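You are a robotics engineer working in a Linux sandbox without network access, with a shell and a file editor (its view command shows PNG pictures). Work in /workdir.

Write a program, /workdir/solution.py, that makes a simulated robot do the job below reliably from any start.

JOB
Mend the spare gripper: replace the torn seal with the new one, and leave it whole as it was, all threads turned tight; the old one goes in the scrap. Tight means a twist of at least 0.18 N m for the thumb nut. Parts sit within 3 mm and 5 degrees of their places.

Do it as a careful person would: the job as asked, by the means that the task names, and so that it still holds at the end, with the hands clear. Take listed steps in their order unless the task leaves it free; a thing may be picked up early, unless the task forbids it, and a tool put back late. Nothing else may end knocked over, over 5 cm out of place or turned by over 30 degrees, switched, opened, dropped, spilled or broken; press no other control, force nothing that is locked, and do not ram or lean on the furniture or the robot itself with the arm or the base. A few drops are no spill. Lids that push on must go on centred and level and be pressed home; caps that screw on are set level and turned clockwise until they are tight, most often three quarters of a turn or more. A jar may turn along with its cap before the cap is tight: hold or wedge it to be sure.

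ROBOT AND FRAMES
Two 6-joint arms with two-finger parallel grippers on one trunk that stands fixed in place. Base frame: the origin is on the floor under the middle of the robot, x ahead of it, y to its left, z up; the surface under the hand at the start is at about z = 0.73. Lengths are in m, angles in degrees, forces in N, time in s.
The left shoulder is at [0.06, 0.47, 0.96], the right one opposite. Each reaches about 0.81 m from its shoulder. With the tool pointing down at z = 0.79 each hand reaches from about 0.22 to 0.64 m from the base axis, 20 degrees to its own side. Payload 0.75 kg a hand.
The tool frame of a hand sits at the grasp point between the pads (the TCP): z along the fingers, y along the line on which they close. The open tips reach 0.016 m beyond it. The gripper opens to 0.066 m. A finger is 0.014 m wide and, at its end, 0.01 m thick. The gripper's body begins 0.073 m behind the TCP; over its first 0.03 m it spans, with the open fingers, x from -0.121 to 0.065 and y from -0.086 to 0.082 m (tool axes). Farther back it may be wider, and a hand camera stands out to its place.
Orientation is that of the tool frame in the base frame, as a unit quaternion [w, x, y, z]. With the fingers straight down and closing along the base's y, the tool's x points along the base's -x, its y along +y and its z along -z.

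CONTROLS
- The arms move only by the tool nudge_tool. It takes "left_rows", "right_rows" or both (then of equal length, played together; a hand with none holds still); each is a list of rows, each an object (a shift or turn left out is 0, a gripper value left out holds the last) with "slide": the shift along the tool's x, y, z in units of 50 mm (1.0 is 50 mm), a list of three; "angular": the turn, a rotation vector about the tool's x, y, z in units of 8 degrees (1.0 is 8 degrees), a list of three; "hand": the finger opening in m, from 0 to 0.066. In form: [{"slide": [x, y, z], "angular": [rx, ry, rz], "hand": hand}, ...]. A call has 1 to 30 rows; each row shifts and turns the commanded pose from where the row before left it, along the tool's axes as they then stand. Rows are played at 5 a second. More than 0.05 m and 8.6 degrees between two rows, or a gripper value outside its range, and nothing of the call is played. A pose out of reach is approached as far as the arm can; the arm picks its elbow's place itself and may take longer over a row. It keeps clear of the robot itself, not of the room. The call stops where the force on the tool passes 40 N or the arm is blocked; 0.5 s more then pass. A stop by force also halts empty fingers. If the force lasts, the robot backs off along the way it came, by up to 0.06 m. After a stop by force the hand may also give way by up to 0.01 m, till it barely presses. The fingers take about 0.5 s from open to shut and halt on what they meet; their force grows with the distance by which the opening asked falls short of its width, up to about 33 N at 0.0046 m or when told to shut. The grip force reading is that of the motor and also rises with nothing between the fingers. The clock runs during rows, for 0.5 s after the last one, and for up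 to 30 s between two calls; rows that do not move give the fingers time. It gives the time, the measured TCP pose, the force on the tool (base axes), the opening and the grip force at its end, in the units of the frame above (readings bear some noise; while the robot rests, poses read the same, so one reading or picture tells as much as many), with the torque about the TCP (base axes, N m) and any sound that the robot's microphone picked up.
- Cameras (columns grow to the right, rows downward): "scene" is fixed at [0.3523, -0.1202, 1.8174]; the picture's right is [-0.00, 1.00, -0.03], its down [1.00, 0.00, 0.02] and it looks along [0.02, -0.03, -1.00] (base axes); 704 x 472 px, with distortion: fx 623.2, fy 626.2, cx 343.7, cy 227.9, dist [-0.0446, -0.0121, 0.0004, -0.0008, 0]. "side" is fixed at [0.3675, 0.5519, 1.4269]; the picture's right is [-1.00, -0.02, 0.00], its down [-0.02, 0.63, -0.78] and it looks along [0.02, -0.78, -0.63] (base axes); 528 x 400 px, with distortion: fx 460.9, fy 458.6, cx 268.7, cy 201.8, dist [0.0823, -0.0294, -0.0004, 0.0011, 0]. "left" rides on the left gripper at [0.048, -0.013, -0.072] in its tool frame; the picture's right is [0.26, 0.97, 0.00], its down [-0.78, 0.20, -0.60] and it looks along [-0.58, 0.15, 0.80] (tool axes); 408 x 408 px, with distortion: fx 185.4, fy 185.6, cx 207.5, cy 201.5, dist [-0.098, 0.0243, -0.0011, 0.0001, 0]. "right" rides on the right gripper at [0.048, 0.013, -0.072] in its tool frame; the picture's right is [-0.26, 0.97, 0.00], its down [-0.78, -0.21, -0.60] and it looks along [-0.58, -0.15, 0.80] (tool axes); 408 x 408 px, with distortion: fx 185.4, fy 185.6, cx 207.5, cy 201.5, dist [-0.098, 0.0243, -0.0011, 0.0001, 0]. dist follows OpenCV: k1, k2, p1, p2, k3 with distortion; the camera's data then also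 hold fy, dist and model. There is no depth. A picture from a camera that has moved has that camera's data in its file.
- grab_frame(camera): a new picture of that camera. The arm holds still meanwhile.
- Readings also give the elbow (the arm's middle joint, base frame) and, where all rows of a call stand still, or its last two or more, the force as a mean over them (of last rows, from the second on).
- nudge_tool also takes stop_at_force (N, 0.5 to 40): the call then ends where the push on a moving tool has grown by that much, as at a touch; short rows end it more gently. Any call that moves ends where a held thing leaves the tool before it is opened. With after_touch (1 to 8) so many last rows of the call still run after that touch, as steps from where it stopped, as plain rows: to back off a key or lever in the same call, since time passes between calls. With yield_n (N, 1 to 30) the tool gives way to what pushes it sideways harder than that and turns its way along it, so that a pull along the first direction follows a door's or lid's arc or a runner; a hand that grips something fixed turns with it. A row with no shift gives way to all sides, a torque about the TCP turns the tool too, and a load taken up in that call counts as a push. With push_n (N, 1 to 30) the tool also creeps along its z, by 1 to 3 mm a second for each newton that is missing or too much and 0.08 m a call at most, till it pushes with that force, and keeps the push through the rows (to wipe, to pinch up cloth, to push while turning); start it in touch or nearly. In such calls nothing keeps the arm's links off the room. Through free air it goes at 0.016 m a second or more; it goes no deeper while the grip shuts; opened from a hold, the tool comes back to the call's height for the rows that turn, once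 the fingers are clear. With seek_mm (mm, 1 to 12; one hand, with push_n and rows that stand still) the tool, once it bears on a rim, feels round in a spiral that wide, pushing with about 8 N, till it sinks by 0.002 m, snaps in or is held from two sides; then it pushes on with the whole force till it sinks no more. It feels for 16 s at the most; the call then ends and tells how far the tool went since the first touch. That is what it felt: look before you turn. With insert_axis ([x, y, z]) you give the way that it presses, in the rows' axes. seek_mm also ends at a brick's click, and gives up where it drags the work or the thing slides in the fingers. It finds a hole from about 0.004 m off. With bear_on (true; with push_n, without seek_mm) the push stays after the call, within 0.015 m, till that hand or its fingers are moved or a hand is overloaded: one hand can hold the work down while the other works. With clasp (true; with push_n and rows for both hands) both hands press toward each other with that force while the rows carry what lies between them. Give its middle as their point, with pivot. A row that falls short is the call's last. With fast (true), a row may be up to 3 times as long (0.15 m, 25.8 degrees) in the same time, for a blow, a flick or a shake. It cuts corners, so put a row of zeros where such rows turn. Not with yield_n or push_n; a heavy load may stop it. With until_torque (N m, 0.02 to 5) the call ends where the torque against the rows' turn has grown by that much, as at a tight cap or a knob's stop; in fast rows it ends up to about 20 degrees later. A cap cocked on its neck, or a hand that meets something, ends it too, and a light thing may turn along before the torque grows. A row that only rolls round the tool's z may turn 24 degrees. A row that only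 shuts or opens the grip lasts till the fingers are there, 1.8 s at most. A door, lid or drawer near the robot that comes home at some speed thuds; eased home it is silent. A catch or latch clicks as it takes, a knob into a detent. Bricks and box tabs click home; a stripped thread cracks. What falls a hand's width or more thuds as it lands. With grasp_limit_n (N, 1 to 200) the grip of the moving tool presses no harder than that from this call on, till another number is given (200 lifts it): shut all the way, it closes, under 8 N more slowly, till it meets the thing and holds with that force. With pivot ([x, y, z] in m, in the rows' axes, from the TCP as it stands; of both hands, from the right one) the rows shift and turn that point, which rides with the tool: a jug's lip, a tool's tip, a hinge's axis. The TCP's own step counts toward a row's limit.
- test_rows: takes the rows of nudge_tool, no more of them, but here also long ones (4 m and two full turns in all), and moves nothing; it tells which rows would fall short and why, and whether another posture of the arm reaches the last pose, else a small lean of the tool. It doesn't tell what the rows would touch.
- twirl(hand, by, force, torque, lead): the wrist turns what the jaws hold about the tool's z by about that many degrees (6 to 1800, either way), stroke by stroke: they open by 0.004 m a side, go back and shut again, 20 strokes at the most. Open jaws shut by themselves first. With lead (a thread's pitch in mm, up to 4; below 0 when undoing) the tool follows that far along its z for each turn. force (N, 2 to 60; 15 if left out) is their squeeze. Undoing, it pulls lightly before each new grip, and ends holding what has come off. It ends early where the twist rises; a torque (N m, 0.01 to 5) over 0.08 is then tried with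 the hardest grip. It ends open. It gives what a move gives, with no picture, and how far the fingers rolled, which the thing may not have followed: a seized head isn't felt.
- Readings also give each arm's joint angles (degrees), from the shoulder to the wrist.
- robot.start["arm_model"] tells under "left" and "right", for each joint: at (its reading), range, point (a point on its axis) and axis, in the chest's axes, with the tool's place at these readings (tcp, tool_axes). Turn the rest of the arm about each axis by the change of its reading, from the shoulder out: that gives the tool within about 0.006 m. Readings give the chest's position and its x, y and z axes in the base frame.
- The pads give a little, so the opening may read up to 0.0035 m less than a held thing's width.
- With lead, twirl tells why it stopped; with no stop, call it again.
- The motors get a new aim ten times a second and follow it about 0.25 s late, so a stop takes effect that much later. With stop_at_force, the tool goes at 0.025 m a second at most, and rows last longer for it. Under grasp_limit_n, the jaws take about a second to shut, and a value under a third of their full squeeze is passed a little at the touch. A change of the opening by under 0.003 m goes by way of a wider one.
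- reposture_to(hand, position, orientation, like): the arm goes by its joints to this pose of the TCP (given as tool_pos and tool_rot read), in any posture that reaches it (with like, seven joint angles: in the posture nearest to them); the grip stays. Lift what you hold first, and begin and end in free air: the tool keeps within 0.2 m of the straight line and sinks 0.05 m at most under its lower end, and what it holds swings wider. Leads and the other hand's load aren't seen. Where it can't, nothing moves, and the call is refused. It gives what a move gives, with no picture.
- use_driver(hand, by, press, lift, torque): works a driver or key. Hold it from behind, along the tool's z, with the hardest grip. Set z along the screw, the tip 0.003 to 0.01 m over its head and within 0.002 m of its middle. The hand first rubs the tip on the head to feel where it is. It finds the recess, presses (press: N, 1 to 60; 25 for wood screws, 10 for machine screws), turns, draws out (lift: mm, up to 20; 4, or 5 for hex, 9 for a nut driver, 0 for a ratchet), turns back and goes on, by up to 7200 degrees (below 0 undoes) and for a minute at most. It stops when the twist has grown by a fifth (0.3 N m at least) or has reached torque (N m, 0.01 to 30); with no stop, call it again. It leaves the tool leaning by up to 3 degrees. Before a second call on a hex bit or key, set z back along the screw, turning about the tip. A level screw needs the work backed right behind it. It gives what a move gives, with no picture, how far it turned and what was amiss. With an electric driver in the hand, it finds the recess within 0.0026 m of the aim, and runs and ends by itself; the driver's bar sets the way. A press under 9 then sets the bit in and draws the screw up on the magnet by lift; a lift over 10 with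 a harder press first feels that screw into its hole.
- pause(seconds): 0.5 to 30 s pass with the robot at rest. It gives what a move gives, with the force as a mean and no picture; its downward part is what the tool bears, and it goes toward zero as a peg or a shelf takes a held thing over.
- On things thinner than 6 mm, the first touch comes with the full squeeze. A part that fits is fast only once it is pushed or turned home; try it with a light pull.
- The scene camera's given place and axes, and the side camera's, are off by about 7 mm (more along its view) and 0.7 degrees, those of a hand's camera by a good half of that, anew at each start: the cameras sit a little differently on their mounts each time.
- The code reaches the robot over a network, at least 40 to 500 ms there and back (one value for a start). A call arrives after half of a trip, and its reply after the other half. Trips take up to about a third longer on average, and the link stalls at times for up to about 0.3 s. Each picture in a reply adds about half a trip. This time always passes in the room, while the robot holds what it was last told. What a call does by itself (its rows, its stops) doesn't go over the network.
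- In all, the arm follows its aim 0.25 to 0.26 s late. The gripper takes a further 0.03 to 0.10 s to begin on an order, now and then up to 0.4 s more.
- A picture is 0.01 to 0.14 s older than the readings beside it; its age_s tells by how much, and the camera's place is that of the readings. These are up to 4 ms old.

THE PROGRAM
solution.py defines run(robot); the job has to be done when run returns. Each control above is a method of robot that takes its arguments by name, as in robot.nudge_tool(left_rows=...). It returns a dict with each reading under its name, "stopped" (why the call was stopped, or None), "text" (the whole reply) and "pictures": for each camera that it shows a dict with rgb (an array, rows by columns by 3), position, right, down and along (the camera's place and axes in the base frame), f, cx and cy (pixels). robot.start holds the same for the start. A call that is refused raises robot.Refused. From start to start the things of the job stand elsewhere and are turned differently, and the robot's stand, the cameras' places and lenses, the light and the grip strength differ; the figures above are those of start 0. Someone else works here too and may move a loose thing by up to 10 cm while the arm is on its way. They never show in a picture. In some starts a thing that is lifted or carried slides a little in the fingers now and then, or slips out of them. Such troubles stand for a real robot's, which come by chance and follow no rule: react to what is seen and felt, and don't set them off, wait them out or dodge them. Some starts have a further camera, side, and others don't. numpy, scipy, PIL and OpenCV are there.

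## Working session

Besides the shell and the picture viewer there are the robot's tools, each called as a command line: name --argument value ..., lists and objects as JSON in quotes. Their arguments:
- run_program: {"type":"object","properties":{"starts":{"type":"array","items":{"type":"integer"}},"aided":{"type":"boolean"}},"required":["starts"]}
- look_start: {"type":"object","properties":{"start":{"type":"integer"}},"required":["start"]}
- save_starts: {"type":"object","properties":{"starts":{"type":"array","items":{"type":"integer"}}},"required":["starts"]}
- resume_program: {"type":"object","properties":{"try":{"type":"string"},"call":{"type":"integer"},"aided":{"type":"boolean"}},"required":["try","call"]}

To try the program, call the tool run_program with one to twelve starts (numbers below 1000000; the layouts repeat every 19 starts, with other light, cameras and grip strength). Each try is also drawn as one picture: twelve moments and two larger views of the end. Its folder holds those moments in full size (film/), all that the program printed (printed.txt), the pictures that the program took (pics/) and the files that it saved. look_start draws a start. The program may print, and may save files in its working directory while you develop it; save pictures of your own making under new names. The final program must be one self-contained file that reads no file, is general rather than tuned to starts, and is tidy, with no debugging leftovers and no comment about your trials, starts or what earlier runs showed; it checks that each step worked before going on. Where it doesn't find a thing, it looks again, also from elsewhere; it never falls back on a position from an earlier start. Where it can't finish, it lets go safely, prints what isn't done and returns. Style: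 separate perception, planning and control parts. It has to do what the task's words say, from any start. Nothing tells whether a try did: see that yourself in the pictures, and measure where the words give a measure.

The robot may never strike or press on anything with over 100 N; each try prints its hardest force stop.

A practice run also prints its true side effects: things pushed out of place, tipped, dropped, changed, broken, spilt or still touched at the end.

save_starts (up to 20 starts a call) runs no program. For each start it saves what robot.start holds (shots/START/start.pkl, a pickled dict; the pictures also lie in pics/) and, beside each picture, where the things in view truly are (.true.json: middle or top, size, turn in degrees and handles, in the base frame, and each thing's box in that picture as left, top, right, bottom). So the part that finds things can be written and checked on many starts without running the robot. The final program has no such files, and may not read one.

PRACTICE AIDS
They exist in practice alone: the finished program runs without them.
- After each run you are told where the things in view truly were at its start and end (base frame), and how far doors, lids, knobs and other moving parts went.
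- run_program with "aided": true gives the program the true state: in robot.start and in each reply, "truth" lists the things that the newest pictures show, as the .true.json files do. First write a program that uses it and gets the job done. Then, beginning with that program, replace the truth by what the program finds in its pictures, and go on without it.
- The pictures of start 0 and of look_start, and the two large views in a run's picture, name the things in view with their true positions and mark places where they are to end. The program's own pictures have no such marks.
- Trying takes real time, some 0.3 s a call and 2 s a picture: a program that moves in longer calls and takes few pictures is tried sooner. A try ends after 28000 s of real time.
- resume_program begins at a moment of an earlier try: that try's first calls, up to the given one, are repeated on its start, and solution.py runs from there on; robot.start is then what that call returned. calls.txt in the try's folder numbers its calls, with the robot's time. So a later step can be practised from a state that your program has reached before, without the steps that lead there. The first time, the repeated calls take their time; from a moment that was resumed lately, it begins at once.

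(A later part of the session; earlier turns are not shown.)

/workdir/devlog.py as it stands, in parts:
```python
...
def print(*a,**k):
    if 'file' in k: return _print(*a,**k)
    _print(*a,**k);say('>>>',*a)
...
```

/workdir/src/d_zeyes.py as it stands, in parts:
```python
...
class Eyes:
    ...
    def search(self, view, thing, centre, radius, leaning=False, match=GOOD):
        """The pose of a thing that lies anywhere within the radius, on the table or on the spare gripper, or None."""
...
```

```bash
cd /workdir && cat > t64.py <<'E'
import re,glob,sys
for f in sorted(sum((glob.glob('runs/%s_*/dev.txt'%r) for r in sys.argv[1:]),[])):
    L=open(f).read().split('\n')
    for i,l in enumerate(L):
        m=re.search(r' plan (\w+) +(final)? *cost (\S+) from \((.*?)\) tool \((.*?)\) to \((.*?)\) tool \((.*?)\)',l)
        if not m: continue
        t0,t1=int(m[4].split()[-1]),int(m[6].split()[-1])
        seg=[]
        for l2 in L[i+1:i+40]:
            if ' plan ' in l2 or 'BRING' in l2: break
            seg.append(l2)
        s='\n'.join(seg)
        if 'thumb nut' not in s or t0<20: continue
        w=re.search(r'grip 0.0.* w (\S+)',s);lg=re.search(r'let go \((.*?)\) F (.*)',s)
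        after=s[s.index('let go'):] if lg else ''
        loc=re.search(r'locate \S+ thumb nut (None|\(.*?\)).*?(true-bel.*)?$',after,re.M)
        print(f[5:-8],l.split()[0],'tilt',t0,'lean',m[5].split()[-1],'->',t1,'lean',m[7].split()[-1],'w',w and w[1],'| let go',lg and (lg[1].split()[2],lg[2]),'|',loc and (loc[1][-9:],loc[2]),'|',re.findall(r'>>> (.*)',s)[:1])
E
python3 t64.py 050 047 046 042 041 | cut -c1-230
```

```text
050_start0 201 tilt 90 lean 15 -> 90 lean 0 w None | let go None | None | ['trying again: the thumb nut is not where it was']
050_start0 252 tilt 180 lean 35 -> 110 lean 35 w 25.3 | let go ('14.5', '[ 1.  -1.9  5.7]') | (' tilt 90)', 'true-bel [ 0.07 -1.68  1.8 ] tilt 90') | ['RESULT ok 36s']
050_start0 263 tilt 90 lean 35 -> 20 lean 35 w 25.0 | let go ('-1.7', '[ 0.3  1.3 -0.4]') | ('0 tilt 0)', 'true-bel [ 0.44 -1.04  1.95] tilt 0') | ['CASE 3 aim 44 80 nut [([44.0, 70.0, 18.0], 90)] tray [([508.0, -395.0, 15.0], 0, 
050_start0 334 tilt 90 lean 12 -> 90 lean 12 w None | let go None | None | ['trying again: the thumb nut lies otherwise than planned']
050_start0 336 tilt 90 lean 28 -> 90 lean 24 w 23.7 | let go ('10.8', '[-2.1 -0.4  9.8]') | (' tilt 90)', 'true-bel [-0.57 -0.14  1.8 ] tilt 90') | ['RESULT ok 186s']
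050_start0 348 tilt 90 lean 35 -> 17 lean 38 w 24.9 | let go ('0.4', '[-1.1  0.3  7.9]') | ('0 tilt 0)', 'true-bel [-1.13  0.32  1.95] tilt 0') | ['CASE 4 aim -44 80 nut [([-43.0, 79.0, 14.0], 0)] tray [([508.0, -403.0, 15.0], 0, 
050_start1 133 tilt 90 lean 18 -> 90 lean 18 w None | let go None | None | ['trying again: the thumb nut lies otherwise than planned']
050_start1 135 tilt 90 lean 9 -> 90 lean 18 w 15.7 | let go None | None | ['trying again: the jaws did not close well on the thumb nut']
050_start1 143 tilt 90 lean 18 -> 90 lean 18 w None | let go None | None | ['trying again: the thumb nut is not where it was']
050_start1 150 tilt 90 lean 33 -> 90 lean 18 w 15.8 | let go ('11.0', '[-4.4 -0.2  0.6]') | (' tilt 90)', 'true-bel [2.57 1.23 1.74] tilt 90') | ['RESULT ok 106s']
050_start1 161 tilt 90 lean 35 -> 17 lean 38 w 24.8 | let go ('-0.2', '[ 1.1  0.5 -0.1]') | ('0 tilt 0)', 'true-bel [0.66 4.45 1.89] tilt 0') | ['CASE 2 aim -21 -77 nut [([-19.0, -75.0, 14.0], 0)] tray [([503.0, -402.0, 15.0], 0, 
050_start1 217 tilt 90 lean 12 -> 90 lean 12 w 25.1 | let go None | None | ['trying again: the thumb nut slipped out of the jaws']
050_start1 228 tilt 90 lean 12 -> 90 lean 12 w 24.7 | let go ('9.3', '[-2.6 -2.   5.6]') | (' tilt 90)', 'true-bel [ 2.91 -0.29 -2.26] tilt 0') | ['RESULT ok 80s']
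050_start1 240 tilt 90 lean 35 -> 20 lean 35 w None | let go None | None | ['righting the thumb nut is not where it was']
050_start1 329 tilt 180 lean 35 -> 107 lean 38 w 26.8 | let go ('12.7', '[ 3.  -0.4  0. ]') | ('None', 'true-bel [ 3.33 -1.31  1.62] tilt 180') | ['trying again: the thumb nut is not where it was']
050_start1 346 tilt 180 lean 35 -> 107 lean 38 w 27.0 | let go ('14.3', '[-1.4 -1.8  5.1]') | ('None', 'true-bel [ 0.47 11.31 -0.01] tilt 180') | ['righting the thumb nut is not where it was']
050_start1 361 tilt 180 lean 35 -> 107 lean 38 w 26.7 | let go ('17.1', '[-0.5  0.9  5.3]') | ('None', 'true-bel [-1.09 13.89 -2.79] tilt 180') | ['righting the thumb nut is not where it was']
050_start1 376 tilt 180 lean 35 -> 107 lean 38 w 2.4 | let go None | None | ['righting the jaws did not close well on the thumb nut']
050_start1 385 tilt 180 lean 35 -> 107 lean 38 w None | let go None | None | ['righting the thumb nut is not where it was']
050_start1 389 tilt 180 lean 35 -> 107 lean 38 w 0.0 | let go None | None | ['righting the jaws did not close well on the thumb nut']
050_start1 401 tilt 180 lean 35 -> 110 lean 35 w None | let go None | None | ['righting the thumb nut is not where it was']
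050_start1 411 tilt 180 lean 35 -> 110 lean 35 w None | let go None | None | ['righting the jaws met something on their way to the thumb nut']
050_start1 418 tilt 180 lean 35 -> 110 lean 35 w None | let go None | None | ['righting the jaws met something on their way to the thumb nut']
050_start1 425 tilt 180 lean 35 -> 110 lean 35 w None | let go None | None | ['righting the thumb nut is not where it was']
050_start1 433 tilt 31 lean 11 -> 15 lean 27 w 26.8 | let go ('1.3', '[ 0.8 -0.1  9. ]') | ('tilt 180)', 'true-bel [1.28 2.19 5.89] tilt 180') | []
050_start1 444 tilt 180 lean 35 -> 107 lean 38 w 27.2 | let go ('10.1', '[1.5 0.1 4.1]') | ('None', 'true-bel [-0.53  8.82  4.29] tilt 180') | ['righting the thumb nut is not where it was']
050_start1 462 tilt 180 lean 35 -> 107 lean 38 w 2.7 | let go None | None | ['righting the jaws did not close well on the thumb nut']
050_start2 168 tilt 155 lean 30 -> 98 lean 27 w None | let go None | None | ['trying again: the thumb nut lies otherwise than planned']
050_start4 106 tilt 155 lean 18 -> 180 lean 14 w None | let go None | None | ['trying again: the thumb nut is not where it was']
050_start4 110 tilt 90 lean 0 -> 90 lean 0 w 15.8 | let go ('10.8', '[-3.2  0.9  5.9]') | (' tilt 90)', 'true-bel [ 1.48 -1.03  1.04] tilt 90') | ['RESULT ok 64s']
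050_start4 121 tilt 90 lean 35 -> 17 lean 38 w 24.9 | let go ('0.3', '[ 0.5 -0.5  1.7]') | ('0 tilt 0)', 'true-bel [3.33 2.76 1.19] tilt 0') | ['CASE 1 aim 44 -78 nut [([44.0, -91.0, 13.0], 0)] tray [([505.0, -400.0, 15.0], 0, -90
050_start5 103 tilt 180 lean 35 -> 110 lean 35 w 23.9 | let go ('15.7', '[-1. -2. 12.]') | (' tilt 90)', 'true-bel [-0.94 -4.69  2.73] tilt 90') | ['RESULT ok 40s']
050_start5 115 tilt 90 lean 35 -> 17 lean 38 w 25.0 | let go ('-0.2', '[-3.2 -1.6  8.3]') | ('0 tilt 0)', 'true-bel [-1.68 -3.93  2.88] tilt 0') | ['CASE 1 aim 44 -80 nut [([41.0, -105.0, 15.0], 0)] tray [([506.0, -409.0, 15.0], 0
050_start5 285 tilt 180 lean 28 -> 179 lean 27 w 24.6 | let go ('12.1', '[-1.2 -2.4  1.6]') | ('tilt 180)', 'true-bel [-1.73 -1.19  2.88] tilt 180') | ['RESULT ok 78s']
050_start5 299 tilt 180 lean 35 -> 107 lean 38 w 24.6 | let go ('13.1', '[-0.5 -0.9 -0.4]') | (' tilt 90)', 'true-bel [-2.01 -5.54  2.73] tilt 90') | []
050_start5 313 tilt 90 lean 35 -> 17 lean 38 w 24.6 | let go ('-1.9', '[-2.7  0.4  1.4]') | ('0 tilt 0)', 'true-bel [-2.61 -6.56  2.88] tilt 0') | ['CASE 3 aim -44 -6 nut [([-44.0, -10.0, 15.0], 0)] tray [([436.0, -327.0, 15.0], 0
050_start5 393 tilt 180 lean 35 -> 107 lean 38 w 24.7 | let go ('13.0', '[-3.1 -1.5 -0.4]') | (' tilt 90)', 'true-bel [-1.84 -5.52  2.73] tilt 90') | ['RESULT ok 39s']
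050_start5 406 tilt 90 lean 35 -> 17 lean 38 w 24.9 | let go ('-1.6', '[0.4 0.3 0. ]') | ('0 tilt 0)', 'true-bel [-2.74 -7.02  2.88] tilt 0') | []
```

```bash
cd /workdir && ls && diff -r tmp/src_046 src | head -300 && cat build.sh && wc -l src/*.py
```

```text
__pycache__
build.sh
calls.py
dev.py
dev.txt
devlog.py
e1.py
e10.py
e11.py
e12.py
e13.py
e14.py
e15.py
e16.py
e17.py
e18.py
e19.py
e2.py
e20.py
e21.py
e22.py
e23.py
e24.py
e25.py
e26.py
e3.py
e4.py
e5.py
e6.py
e7.py
e8.py
e9.py
ed.py
exp1.py
exp2.py
exp3.py
exp4.py
exp5.py
expbase.py
jfit.py
kin_dev.py
lg.sh
model_dev.py
mont.py
off.py
pics
pv.py
runs
shots
solution.py
src
start0
t1.py
t10.py
t11.py
t12.py
t12b.py
t13.py
t14.py
t15.py
t16.py
t17.py
t18.py
t19.py
t2.py
t20.py
t21.py
t22.py
t23.py
t24.py
t25.py
t26.py
t27.py
t28.py
t29.py
t3.py
t30.py
t31.py
t32.py
t33.py
t34.py
t35.py
t36.py
t37.py
t38.py
t39.py
t4.py
t40.py
t41.py
t42.py
t43.py
t44.py
t45.py
t46.py
t47.py
t48.py
t49.py
t5.py
t50.py
t51.py
t52.py
t6.py
t60.py
t61.py
t62.py
t63.py
t64.py
t7.py
t8.py
t9.py
tmp
x_ck.py
x_ds.py
x_hook.py
x_lean.py
x_monkey.py
x_r.py
x_res.py
x_short.py
x_survey.py
x_tray.py
diff -r tmp/src_046/d_world.py src/d_world.py
43c43
<         self.tried = []
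---
>         self.tried, self.found_again = [], False
diff -r tmp/src_046/d_zeyes.py src/d_zeyes.py
142c142
<         """Whether enough of a thing's edges were found, and its colour lies between them."""
---
>         """Whether enough of a thing's edges were found, and its colour lies between them. A nut may mirror the tray."""
151c151,153
<         return kind.colour(view.picture.sample(view.picture.lab, view.picture.project(seen))).mean() > kind.share
---
>         lab = view.picture.sample(view.picture.lab, view.picture.project(seen))
>         mirrored = 0.9 * is_red(lab).mean() * (kind is NUT)
>         return kind.colour(lab).mean() > kind.share * (1 - mirrored)
191c193,194
<         """Notes where exactly a thing lies; false if the view shows that it is not about where it was."""
---
>         """Notes where exactly a thing lies; false if the view shows that it is not about where it was, unless it has
>         just been found again where it had been missed."""
196c199
<         T = self.locate(view, thing)
---
>         T, found_again, thing.found_again = self.locate(view, thing), thing.found_again, False
199c202
<         elif self.shows(view, thing):
---
>         elif self.shows(view, thing) and not found_again:
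diff -r tmp/src_046/f_planning.py src/f_planning.py
104,108c104,113
<     """By the rim or, on one that lies on its side, by the two faces."""
<     rim = [Grasp(mm(0, 0, 10), (side, 0, 0), DOWN, -side * lean, *mm(5.5, 6.5, 24.5), lean_cost(lean), lean == 0)
<            for lean in LEANS for side in (1, -1) if lean or side > 0]
<     return rim + [Grasp(mm(0, 0, 8), (0, 0, side), (0, -1, 0), 0, 8 * MM, 6 * MM, NUT_HIGH, 0.45, False)
<                   for side in (1, -1)]
---
>     """By the rim or, on one that lies on its side, any way round. Some lean away from a wall and keep off it."""
>     grasps = [Grasp(mm(0, off, 10), (side, 0, 0), DOWN, -side * lean, *mm(5.5, 6.5, 24.5), lean_cost(lean) + 0.07 * off,
>                     lean == 0)
>               for off, leans in ((0, LEANS), (4, (12, 20, 28, 152, 166))) for lean in leans for side in (1, -1)
>               if lean or side > 0]
>     for yaw, side in product(np.arange(0, 360, 15) * DEG, (0, 1, -1)):
>         across, _, closing = rot((0, yaw, 0)).T
>         grasps.append(Grasp(mm(0, 0, 8.5) - side * 6 * MM * across, closing, (0, -1, 0), 18 * side, 6.5 * MM, 3 * MM,
>                             np.ptp(NUT.hull @ closing), 0.45 + 0.3 * abs(np.sin(2 * yaw)) + 0.1 * abs(side), False))
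>     return grasps
201a207
>                     terrain.room(T, hand_points(grasp.release)) > 0 and
diff -r tmp/src_046/f_rake.py src/f_rake.py
59c59
<     """An arm's shut jaws, whose tips bear on a slot or a hole of a slab at this place to drag it off a wall."""
---
>     """An arm's shut jaws, whose tips bear on a thing to drag it off a wall: on its top, or at a slab's slot or hole."""
61c61
<     def __init__(self, arm, place, terrain):
---
>     def __init__(self, arm, kind, place, terrain):
63a64,70
>         if kind.slab:
>             spots = [(abs(along), apply(place, (0, along, 7.5 * MM))) for along in (SLOT_Y, -SLOT_Y, STUD_Y, -STUD_Y)]
>         else:
>             hull = apply(place, kind.hull)
>             top = hull[hull[:, 2] > hull[:, 2].max() - 2 * MM].mean(0)
>             spots = [(0.1 + 30 * np.linalg.norm(off[:2]), top + off)
>                      for off in lattice(mm(0, -4, 4), mm(0, -4, 4), mm(-1.5))]
65c72
<             tips = apply(stance, self.points)
---
>             tips = apply(stance, self.points[self.points[:, 2] > 0])
67,68c74,75
<             for along in (SLOT_Y, -SLOT_Y, STUD_Y, -STUD_Y):
<                 T = shift(*apply(place, (0, along, 7.5 * MM)) - (*tips.mean(0)[:2], tips[:, 2].min())) @ stance
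---
>             for cost, spot in spots:
>                 T = shift(*spot - (*tips.mean(0)[:2], tips[:, 2].min())) @ stance
70c77
<                     self.poses.append((self.cost + 0.003 * lean + abs(along), T))
---
>                     self.poses.append((self.cost + cost + 0.003 * lean, T))
119c126
<     pushers += [Claw(arm, bench.where(thing), after) for arm in arms if thing.kind.slab]
---
>     pushers += [Claw(arm, thing.kind, bench.where(thing), after) for arm in arms]
diff -r tmp/src_046/h_skills.py src/h_skills.py
70a71
>                     thing.found_again = np.linalg.norm(T[:3, 3] - thing.last_seen) < 18 * MM and len(thing.tried) > 1
#!/bin/bash
# usage: build.sh main.py [...]  (dev)   |  build.sh final
cd /workdir
if [ "$1" = final ]; then cat src/[a-z]_*.py > solution.py; else cat src/[a-z]_*.py devlog.py "$@" > solution.py; fi
python3 -m py_compile solution.py
   116 src/a_geometry.py
   386 src/b_vision.py
   161 src/c_models.py
    94 src/d_calibration.py
   189 src/d_world.py
   261 src/d_zeyes.py
    86 src/e_kinematics.py
   433 src/f_planning.py
   149 src/f_rake.py
   221 src/g_arm.py
   323 src/h_skills.py
   162 src/z_job.py
  2581 total
```

```bash
cd /workdir && cat src/f_rake.py src/h_skills.py
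```

```text
# ----------------------------------------------------------------------------
# Planning: pushing a thing out of a nook in which the hand cannot take it
# ----------------------------------------------------------------------------

RAKE_GRASPS = [Grasp(mm(0, -7, 68), (side, 0, 0), DOWN, 0, 6 * MM, 0, 19.5 * MM, 0, False) for side in (1, -1)]
PRONGS, RUN_UP, STEP_IN = 12 * MM, 9 * MM, 45 * MM       # the jaws' opening; the ways to the thing and down behind it
SLIDES = np.arange(0.015, 0.26, 0.015)


def attitudes(leans, stride):
    """Turns of the tool that lean it so far any way round, at yaws a stride apart; each with its lean."""
    return [(lean, turn(*lean * DEG * rot((0, 0, bearing * DEG))[:, 0]) @ turn(z=yaw * DEG) @ FLIP)
            for lean in leans for bearing in range(0, 360 if lean else 1, 45) for yaw in range(0, 360, stride)]


STANCES = sorted(((0.004 * lean + 0.04 * abs(stance[0, 1]) + 10 * abs(aside) + 12 * height, stance, aside, height)
                  for lean, stance in attitudes((0, 10, 20, 32), 90) for aside in mm(0, 8, -8)
                  for height in mm(4.5, 8.5, 35)), key=lambda stance: stance[0])


class Pusher:
    """An arm's bare jaws or, with the plan that takes it by its tip, a loose finger that reaches deeper."""

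    def __init__(self, arm, rake=None):
        self.arm, self.rake, self.cost = arm, rake, 0.3 if rake else 0.0
        self.opening = None if rake else PRONGS
        self.points = hand_points(rake.hold.grasp.width if rake else PRONGS)
        if rake:
            self.points = np.r_[self.points, apply(rake.hold.T, thing_points(FINGER))]

    def fits(self, T, terrain):
        return terrain.room(T, self.points) > 0 and strain(self.arm, T) < 0.1

    def gets_away(self, T, terrain):
        above = backed(T, STEP_IN)
        return (terrain.clearance(above, self.points) > 0 and strain(self.arm, above) < 0.1 and
                self.fits(backed(T, STEP_IN / 2), terrain) and forearm_clear(self.arm, T, terrain))

    def starts(self, points, way, terrain):
        """Poses of the tool with which it stands right behind the points, as (cost, pose), the cheapest first."""
        lowest = points[:, 2].min()
        ground = lowest if lowest > terrain.level + BODY_UNDER else terrain.level
        frame = upright((*points.mean(0)[:2], ground), np.arctan2(way[1], way[0]))
        rear, top = apply(inv(frame), points)[:, 0].min(), points[:, 2].max() - ground
        for cost, stance, aside, height in STANCES:
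            turned = apply(stance, self.points)
            above = turned[:, 2] - turned[:, 2].min()
            pushing = above < top - height
            if height < top - 4 * MM and np.all(self.points[pushing, 2] > WRIST[:, 2].max()):
                T = frame @ shift(rear - RUN_UP - turned[pushing, 0].max(), aside - turned[above < 6 * MM, 1].mean(),
                                  height - turned[:, 2].min()) @ stance
                if self.fits(T, terrain) and self.gets_away(T, terrain):
                    yield self.cost + cost, T


class Claw(Pusher):
    """An arm's shut jaws, whose tips bear on a thing to drag it off a wall: on its top, or at a slab's slot or hole."""

    def __init__(self, arm, kind, place, terrain):
        super().__init__(arm)
        self.cost, self.opening, self.points, self.poses = 0.1, 0.0, hand_points(0), []
        if kind.slab:
            spots = [(abs(along), apply(place, (0, along, 7.5 * MM))) for along in (SLOT_Y, -SLOT_Y, STUD_Y, -STUD_Y)]
        else:
            hull = apply(place, kind.hull)
            top = hull[hull[:, 2] > hull[:, 2].max() - 2 * MM].mean(0)
            spots = [(0.1 + 30 * np.linalg.norm(off[:2]), top + off)
                     for off in lattice(mm(0, -4, 4), mm(0, -4, 4), mm(-1.5))]
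        for lean, stance in attitudes((0, 12, 22, 32, 42, 50), 30):
            tips = apply(stance, self.points[self.points[:, 2] > 0])
            tips = tips[tips[:, 2] < tips[:, 2].min() + 4 * MM]
            for cost, spot in spots:
                T = shift(*spot - (*tips.mean(0)[:2], tips[:, 2].min())) @ stance
                if self.fits(T, terrain) and self.gets_away(T, terrain):
                    self.poses.append((self.cost + cost + 0.003 * lean, T))

    def starts(self, points, way, terrain):
        return sorted(self.poses, key=lambda start: start[0])


def openness(arms, point, terrain):
    """The share of the ways round in which a hand could stand upright on the table at a point."""
    poses = [upright((*point[:2], terrain.level + 25 * MM), yaw * DEG) @ FLIP for yaw in range(0, 360, 30)]
    return np.mean([terrain.clearance(T, hand_points(OPEN)) > 0 and min(strain(arm, T) for arm in arms) < 0.06
                    for T in poses])


def slides(bench, arms, thing, terrain):
    """The directions in which a thing can slide, each with the merits of where it gets to, step by step.
    A slab that leans on something is best pushed off it."""
    kind, base, tight = thing.kind, bench.height_of(thing), Terrain(bench, thing, 0.0)
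    barriers = np.where(bench.inland, tight.height if base > BODY_UNDER else tight.floor, np.inf) + bench.level
    place, core = bench.where(thing), thing_points(kind)
    core = apply(place, core - np.clip(core - kind.middle, -4 * MM, 4 * MM))
    core = core[barriers[cells(core)] < core[:, 2] + 3 * MM]
    downhill = kind.slab * np.sign(place[2, 2]) * place[:3, 2]

    def free(move):
        swept = core + np.linspace(0, 1, 2 + int(np.linalg.norm(move) / (3 * MM)))[:, None, None] * move
        return np.all(barriers[cells(swept)] < core[:, 2] + 3 * MM)

    def merit(way, length):
        end = apply(place, kind.middle) + length * way
        out = min(np.linalg.norm((end - bench.stand[:3, 3])[:2]), 0.15)
        room = np.sqrt(openness(arms, end, terrain)) + 3 * out + 8 * min(terrain.empty[cells(end)], 25 * MM)
        room += 10 * min(end[0] - PLATFORM[:, 0].max(), 0.1)
        return room + 30 * min(length, 0.045) * (way @ downhill) - 1.2 * length - (length < 0.025)

    for angle in np.arange(0, 360, 15) * DEG:
        way = rot((0, 0, angle))[:, 0]
        merits = [merit(way, length) for length in takewhile(lambda length: free(length * way), SLIDES)]
        if len(merits) > 1:
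            yield way, merits


def plan_push(bench, arms, thing):
    """What to push a thing with, and the tool's poses where the stroke starts and ends; or None."""
    before, after, pushers = Terrain(bench), Terrain(bench, thing), [Pusher(arm) for arm in arms]
    for finger, arm in product(bench.fingers, arms):
        if finger is not thing and finger.loose is not None:
            place, terrain = bench.where(finger), Terrain(bench, finger)
            pushers += [Pusher(arm, Plan(arm, hold, place, T, place, cost))
                        for cost, T, hold in islice(feasible_grasps(arm, finger, place, terrain, RAKE_GRASPS), 1)]
    pushers += [Claw(arm, thing.kind, bench.where(thing), after) for arm in arms]
    points = apply(bench.where(thing), thing_points(thing.kind))

    @lru_cache(None)
    def still_stuck(*move):
        T = shift(*move) @ bench.where(thing)
        T = shift(z=bench.ground(apply(T, thing.kind.middle), thing) - bench.level - bench.height_of(thing)) @ T
        return not any(any(feasible_grasps(arm, thing, T, after, GRASPS[thing.kind])) for arm in arms)

    best, bound = None, -np.inf
    ways = sorted(slides(bench, arms, thing, after), key=lambda slide: -max(slide[1]))
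    for (way, merits), pusher in product(ways, pushers):
        for cost, start in pusher.starts(points, way, before) if max(merits) - pusher.cost > bound else ():
            if max(merits) - cost <= bound:
                break
            for length, merit in zip(SLIDES, merits):
                end = shift(*(length + RUN_UP) * way) @ start
                if not pusher.fits(end, after):
                    break
                if merit - cost > bound and pusher.gets_away(end, after):
                    worth = merit - cost - 0.6 * still_stuck(*length * way)
                    if worth > bound:
                        best, bound = (pusher, start, end), worth
    return best


# ----------------------------------------------------------------------------
# Control: what the hands can do
# ----------------------------------------------------------------------------

CRUISE, CAREFUL, GENTLE = 32 * MM, 9 * MM, 5 * MM       # the tool's way in one row
SAG = 9 * MM                                             # how far a held thing may slide or droop on its way
PRESS = 3 * MM                                           # how far a thing is aimed beyond where it comes to rest
BORNE = 9                                                # N from below, beyond which it surely has
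STROKE, NUT_CLEAR = 155 * DEG, 34 * MM                   # half a stroke of the wrist; the jaws' opening between strokes
NUT_GRIP = 23 * MM                                       # the tool over a nut's seat, with its tips clear of the plate
SNUG, FIRM, TIGHT = 0.12, 0.23, 0.31                     # N m beyond the wrist's own friction


class Hands:
    """Looks, takes, carries, fits and screws, with one hand over the bench at a time."""

    def __init__(self, bench, arms):
        self.bench, self.arms, self.eyes = bench, arms, Eyes(bench)
        self.headroom = 18 * MM

    def travel(self, arm, goal, opening=None):
        """Sends the other hand home and goes to a pose."""
        for other in self.arms:
            if other is not arm:
                self.go_home(other)
        self.cross(arm, goal, opening)

    def cross(self, arm, goal, opening=None):
        """Goes to a pose over whatever is in the way."""
        points = loaded_points(arm, max(arm.width, opening or 0))
        rise, *way = route(arm, goal, Terrain(self.bench), points, self.headroom + (SAG if arm.held else 0))
        if arm.glide((rise, CAREFUL), *((T, CRUISE) for T in way), (goal, CAREFUL), opening=opening):
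            self.headroom += 15 * MM
            self.bench.shun(goal[:3, 3])
            raise Trouble(f"the {arm.side} hand met something on its way")

    def go_home(self, arm):
        if np.linalg.norm(arm.tool[:3, 3] - home_of(arm)[:3, 3]) > 40 * MM:
            self.cross(arm, home_of(arm))

    def look_at(self, arm, target, height, yaw=0.0):
        """A view of a point from that high over the table, or None if the arm cannot get one."""
        T = viewpoint(arm, target, height, Terrain(self.bench), yaw)
        if T is None:
            return None
        self.travel(arm, T, None if arm.held else OPEN)
        return arm.look()

    def look_past(self, arm, T):
        """A view from beside a pose, so that the held thing does not hide what is under it."""
        self.travel(arm, min((T @ shift(y=side * 60 * MM) for side in (1, -1)), key=lambda T: T[0, 3]))
        return arm.look()

    def find(self, thing):
        """Looks for a thing round where it was last seen, from one place after another; after several sightings
        that came to nothing, from other places first."""
        looks = search_pattern(thing.last_seen, self.bench.stand[:3, 3])
        first = 2 * max(len(thing.tried) - 2, 0) % len(looks)
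        for target, height, yaw, radius in looks[first:] + looks[:first]:
            arm = min([arm for arm in self.arms if arm.held] or self.arms,
                      key=lambda arm: np.linalg.norm(target - arm.linkage.shoulder) + 0.1 * self.arms.index(arm))
            view = self.look_at(arm, target, height, yaw * DEG)
            if view is None:
                continue
            self.eyes.sight_tray(view)
            for leaning in (False, True)[len(thing.tried) > 1:]:
                T = self.eyes.search(view, thing, target, radius, leaning)
                if T is not None:
                    thing.found_again = np.linalg.norm(T[:3, 3] - thing.last_seen) < 18 * MM and len(thing.tried) > 1
                    return self.bench.note(thing, T)
        raise Missing(f"the {thing.name} cannot be found")

    def confirm(self, view, thing):
        if not self.eyes.verify(view, thing):
            raise Trouble(f"the {thing.name} is not where it was")

    def reach(self, plan):
        """Brings the open jaws round a thing; returns the tool's aim."""
        arm, hold, thing = plan.arm, plan.hold, plan.hold.thing
        thing.tried.append(plan.tool)
        self.travel(arm, backed(plan.tool, hover_height(hold)), hold.grasp.opening)
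        view = arm.look()
        if not thing.seated:
            self.eyes.sight_tray(view)
        self.confirm(view, thing)
        T = adjusted(self.bench, plan)
        if T is None:
            raise Trouble(f"the {thing.name} lies otherwise than planned")
        above = backed(T, hover_height(hold) - 22 * MM)
        arm.glide((above, CAREFUL))
        arm.settle(above, across=1.8 * MM, height=5 * MM, spin=2 * DEG)
        stopped = arm.glide((T, CAREFUL), free=False)
        if not stopped:
            arm.settle(T, across=2 * MM, height=1.2 * MM, spin=3 * DEG, tries=2, free=False)
        if stopped or gap(arm.tool, T)[2] > 6.5 * MM:
            raise Trouble(f"the jaws met something on their way to the {thing.name}")
        return T

    def take(self, plan):
        arm, hold, thing = plan.arm, plan.hold, plan.hold.thing
        T = self.reach(plan)
        if thing.kind is NUT and thing.seated:
            resting = self.unscrew(arm, thing)
            hold.T = shift(z=resting[2, 3] - self.bench.where(thing)[2, 3] - hold.T[2, 3]) @ hold.T
        elif abs(arm.grip(0) - hold.grasp.width) < 3 * MM:
            hold.T = shift(*gap(arm.tool, T)[:3] * (1, 0, 1)) @ hold.T
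        else:
            raise Trouble(f"the jaws did not close well on the {thing.name}")
        arm.held, thing.tried = hold, []
        self.bench.lose(thing, arm.tool[:3, 3])
        move = way_out(arm, self.bench)
        if move is not None:
            raised = shift(z=7 * MM) @ arm.tool
            arm.glide((raised, GENTLE), (move @ raised, GENTLE), free=False)

    def let_go(self, arm):
        """Opens the jaws without first easing off, backs away and looks at what was left there; returns that view."""
        hold, thing = arm.held, arm.held.thing
        self.bench.note(thing, tidied(thing.kind, arm.tool @ hold.T))
        arm.held = None
        arm.grip(hold.grasp.release)
        arm.glide((backed(arm.tool, hover_height(hold)), CAREFUL))
        view = arm.look()
        self.confirm(view, thing)
        return view

    def set_down(self, arm, goal):
        T = goal @ inv(arm.held.T)
        self.travel(arm, shift(z=14 * MM) @ T)
        for height in (PRESS / 2, -PRESS):
            if arm.glide((shift(z=height) @ T, GENTLE), free=False) or arm.force[2] > BORNE:
                break
        return self.let_go(arm)

    def scrap(self, arm, goal):
        """Lays the held thing into the tray, after a look past it to see that the tray is still there."""
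        bench, hold = self.bench, arm.held
        view = self.look_past(arm, shift(z=70 * MM) @ goal @ inv(hold.T))
        self.eyes.check_hold(view)
        if not self.eyes.verify(view, bench.tray):
            self.find(bench.tray)
        goal, _ = best_goal(arm, hold, arm.tool, tray_goals(bench), Terrain(bench))
        if goal is None:
            raise Trouble(f"the {hold.thing.name} cannot go into the tray as it is held")
        self.confirm(self.set_down(arm, goal), bench.tray)

    def fit(self, arm, goal):
        """Threads the held part on to its posts or studs and lets it go on its seat. It aims a little short, since
        bearing down stretches the arm."""
        hold, bench, thing = arm.held, self.bench, arm.held.thing
        seat = min((bench.seat_of(thing) @ alike for alike in thing.kind.alike),
                   key=lambda T: np.linalg.norm(gap(bench.stand @ T, goal)))
        gates = {NUT: [STUD_TOP + MM], FINGER: [POST_TOP]}.get(thing.kind, [POST_TOP, STUD_TOP])
        back = unit((arm.linkage.shoulder - goal[:3, 3]) * (1, 1, 0))

        def tool_at(height, short=MM):
            return shift(*short * back) @ bench.stand @ shift(z=height - seat[2, 3]) @ seat @ inv(hold.T)

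        def height():
            return (arm.tool @ hold.T)[2, 3] - bench.level

        def passes(gate, short, radii):
            T = arm.lifted(tool_at(gate, short), 3.5 * MM)
            if np.linalg.norm(gap(arm.tool, T)[:3]) > 5 * MM:
                arm.glide((T, GENTLE))
            arm.settle(T, hold.T[:3, 3], across=0.7 * MM, height=2 * MM, spin=0.5 * MM / thing.kind.radius)
            for attempt in range(3):
                depth = height() - gate + (4 + attempt) * MM
                miss = apply(tool_at(gate, short), hold.T[:3, 3]) - apply(arm.tool, hold.T[:3, 3])
                if attempt:
                    arm.stir(depth, hold.T[:3, 3], miss[:2], radii[attempt])
                else:
                    arm.sink(depth)
                if height() < gate - 2.5 * MM:
                    return True
            return False

        for again, (short, *radii) in enumerate((mm(1, 0, 1.5, 3), mm(2.5, 0, 3, 4.5), mm(0, 0, 3, 6))):
            if again and thing.kind.slab:
                self.eyes.sight_stand(self.look_past(arm, tool_at(gates[0] + 45 * MM)))
            self.travel(arm, tool_at(gates[0] + 22 * MM))
            view = arm.look()
            if not self.eyes.check_hold(view):
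                raise Trouble(f"the {thing.name} has shifted in the jaws")
            self.eyes.sight_stand(view)
            if strain(arm, tool_at(seat[2, 3])) == np.inf or tool_at(0)[2, 2] > -np.cos(30 * DEG):
                raise Trouble(f"the {thing.name} sits too crooked in the jaws")
            if all(passes(gate, short, radii) for gate in gates):
                break
        else:
            raise Trouble(f"the {thing.name} does not go on")
        arm.heard = ""
        if thing.kind is not NUT:
            for beyond in mm(5, 8, 11, 14):
                arm.glide((tool_at(seat[2, 3] - beyond), GENTLE), free=False)
                if clicked(arm) if thing.kind is FINGER else height() < seat[2, 3] + 1.5 * MM:
                    break
        self.let_go(arm)
        thing.fast = thing.seated and (thing.kind is not NUT) and (thing.kind is not FINGER or clicked(arm))

    def push(self, thing, pusher, start, end):
        """Pushes or drags a thing along, with the jaws or with a finger that is then put back."""
        arm, rake = pusher.arm, pusher.rake
        if rake:
            planned = rake.hold.T[:3, 3]
            self.take(rake)
        thing.tried.append(start)
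        self.travel(arm, backed(start, STEP_IN), pusher.opening)
        view, before = arm.look(), self.bench.where(thing)
        self.confirm(view, thing)
        start, end = (shift(*(self.bench.where(thing) - before)[:2, 3]) @ T for T in (start, end))
        if rake:
            self.eyes.check_hold(view)
            start, end = (T @ shift(*planned - rake.hold.T[:3, 3]) for T in (start, end))
        stroke = end[:3, 3] - start[:3, 3]
        stopped = arm.glide((start, GENTLE), free=False)
        if not stopped:
            tip = rake.hold.T[:3, 3] if rake else (0, 0, TIP_REACH)
            arm.settle(start, tip, across=2 * MM, spin=3 * DEG, tries=2, free=False)
            self.bench.lose(thing, self.bench.where(thing)[:3, 3] + stroke)
            stopped = arm.glide((end, GENTLE), free=False)
        here = arm.tool if stopped else end
        clear = here if stopped else shift(*-RUN_UP * unit(stroke)) @ end
        if arm.glide((clear, GENTLE), (backed(here, STEP_IN), CAREFUL), free=False) or stopped:
            raise Trouble(f"the {thing.name} cannot be pushed that way")
        if rake:
            self.set_down(arm, rake.goal)

    def regrip(self, arm, nut, roll):
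        """Opens the jaws a little, rolls the wrist back and takes the nut again."""
        arm.relax(NUT_CLEAR)
        T = pose((self.bench.stand @ nut.seat)[:3, 3] + (0, 0, NUT_GRIP), arm.tool[:3, :3])
        arm.settle(T, across=2.5 * MM, height=1.5 * MM, tries=2, free=False)
        arm.roll(roll - arm.q[5])
        if abs(arm.grip(0) - 2 * NUT_RADIUS) > 3.5 * MM:
            raise Trouble("the jaws did not close well on the thumb nut")

    def unscrew(self, arm, nut):
        """Turns a nut back till it follows a light pull; returns the tool's pose from before that pull."""
        for _ in range(20):
            self.regrip(arm, nut, STROKE)
            arm.roll(-2 * STROKE)
            nut.turned -= STROKE - arm.q[5]
            if nut.turned < -0.05 * NUT_THREAD:
                nut.fast, nut.turned, before = False, 0.0, arm.tool
                arm.sink(-8 * MM)
                if arm.tool[2, 3] - before[2, 3] > 2 * MM:
                    return before
        raise Trouble("a thumb nut does not come off")

    def screw_down(self, arm, nut):
        """Turns a nut on till it is tight and stays so under a new grip, since jaws that rub somewhere feel like a
        tight nut too. One that binds too soon is turned back, to be started anew."""
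        idle, bound, tight = [], -np.inf, False
        for count in range(50):
            if not count or tight or arm.q[5] > STROKE - 15 * DEG:
                self.regrip(arm, nut, -STROKE)
            before, again = arm.q[5], nut.turned - bound < 50 * DEG
            angle, rate = (60, 3) if again else (200, 8)
            stopped = arm.roll(min(STROKE - before, angle * DEG), rate * DEG, until_torque=SNUG)
            nut.turned += arm.q[5] - before
            if not stopped:
                idle.append(arm.twist)
            tight = stopped and self.draws_tight(arm, np.clip(np.median(idle), 0.03, 0.1) if idle else 0.1)
            if tight and again:
                if nut.turned < 0.7 * NUT_THREAD:
                    arm.glide((self.unscrew(arm, nut), GENTLE), free=False)
                return
            bound = nut.turned if tight else bound
        raise Trouble("a thumb nut does not get tight")

    @staticmethod
    def draws_tight(arm, friction):
        """Turns on in small steps; true if the twist grows to the full, or if the jaws slip round at nearly that."""
        peak = 0
        for count in range(20):
            arm.roll(3 * DEG)
            twist = arm.twist - friction
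            peak = max(peak, twist)
            if twist > TIGHT or (peak > FIRM and twist < peak - SNUG):
                return True
            if arm.q[5] > STROKE + 8 * DEG or (count > 2 and twist < SNUG / 2):
                break
        return False

    def tighten(self, plan):
        arm, nut = plan.arm, plan.hold.thing
        self.reach(plan)
        self.screw_down(arm, nut)
        arm.relax(NUT_CLEAR)
        arm.glide((backed(arm.tool, hover_height(plan.hold)), CAREFUL))
        if not nut.turned:
            raise Trouble("a thumb nut did not start straight")
        nut.fast = True
        self.eyes.sight_stand(arm.look())

    def recover(self, trouble):
        """After a step that failed: puts down what is still held and backs away with open jaws."""
        for arm in self.arms:
            hold = arm.held
            if hold and not isinstance(trouble, Slipped):
                arm.relax()
                terrain, kind = Terrain(self.bench), hold.thing.kind
                for rest in kind.rests:
                    goals = table_goals(self.bench, hold.thing, self.arms[0], arm, terrain, rest, arm.tool[:3, 3])
                    goal, _ = best_goal(arm, hold, arm.tool, goals, terrain)
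                    if goal is not None:
                        return self.set_down(arm, goal)
                room = terrain.clearance(arm.tool, loaded_points(arm, arm.width))
                arm.glide((shift(z=-max(room, 0)) @ arm.tool, CAREFUL), free=False)
            if hold:
                self.bench.lose(hold.thing, arm.tool[:3, 3])
                arm.held = None
            if Terrain(self.bench).clearance(arm.tool, hand_points(arm.width)) < 15 * MM or hold:
                arm.relax(min(OPEN, max(arm.width, 20 * MM) + 10 * MM))
                arm.glide((backed(arm.tool, 40 * MM), CAREFUL), free=False)


def clicked(arm):
    """Whether a catch was heard to take, and not to come undone since."""
    return arm.heard.rfind("snap") > arm.heard.rfind("pop")
```

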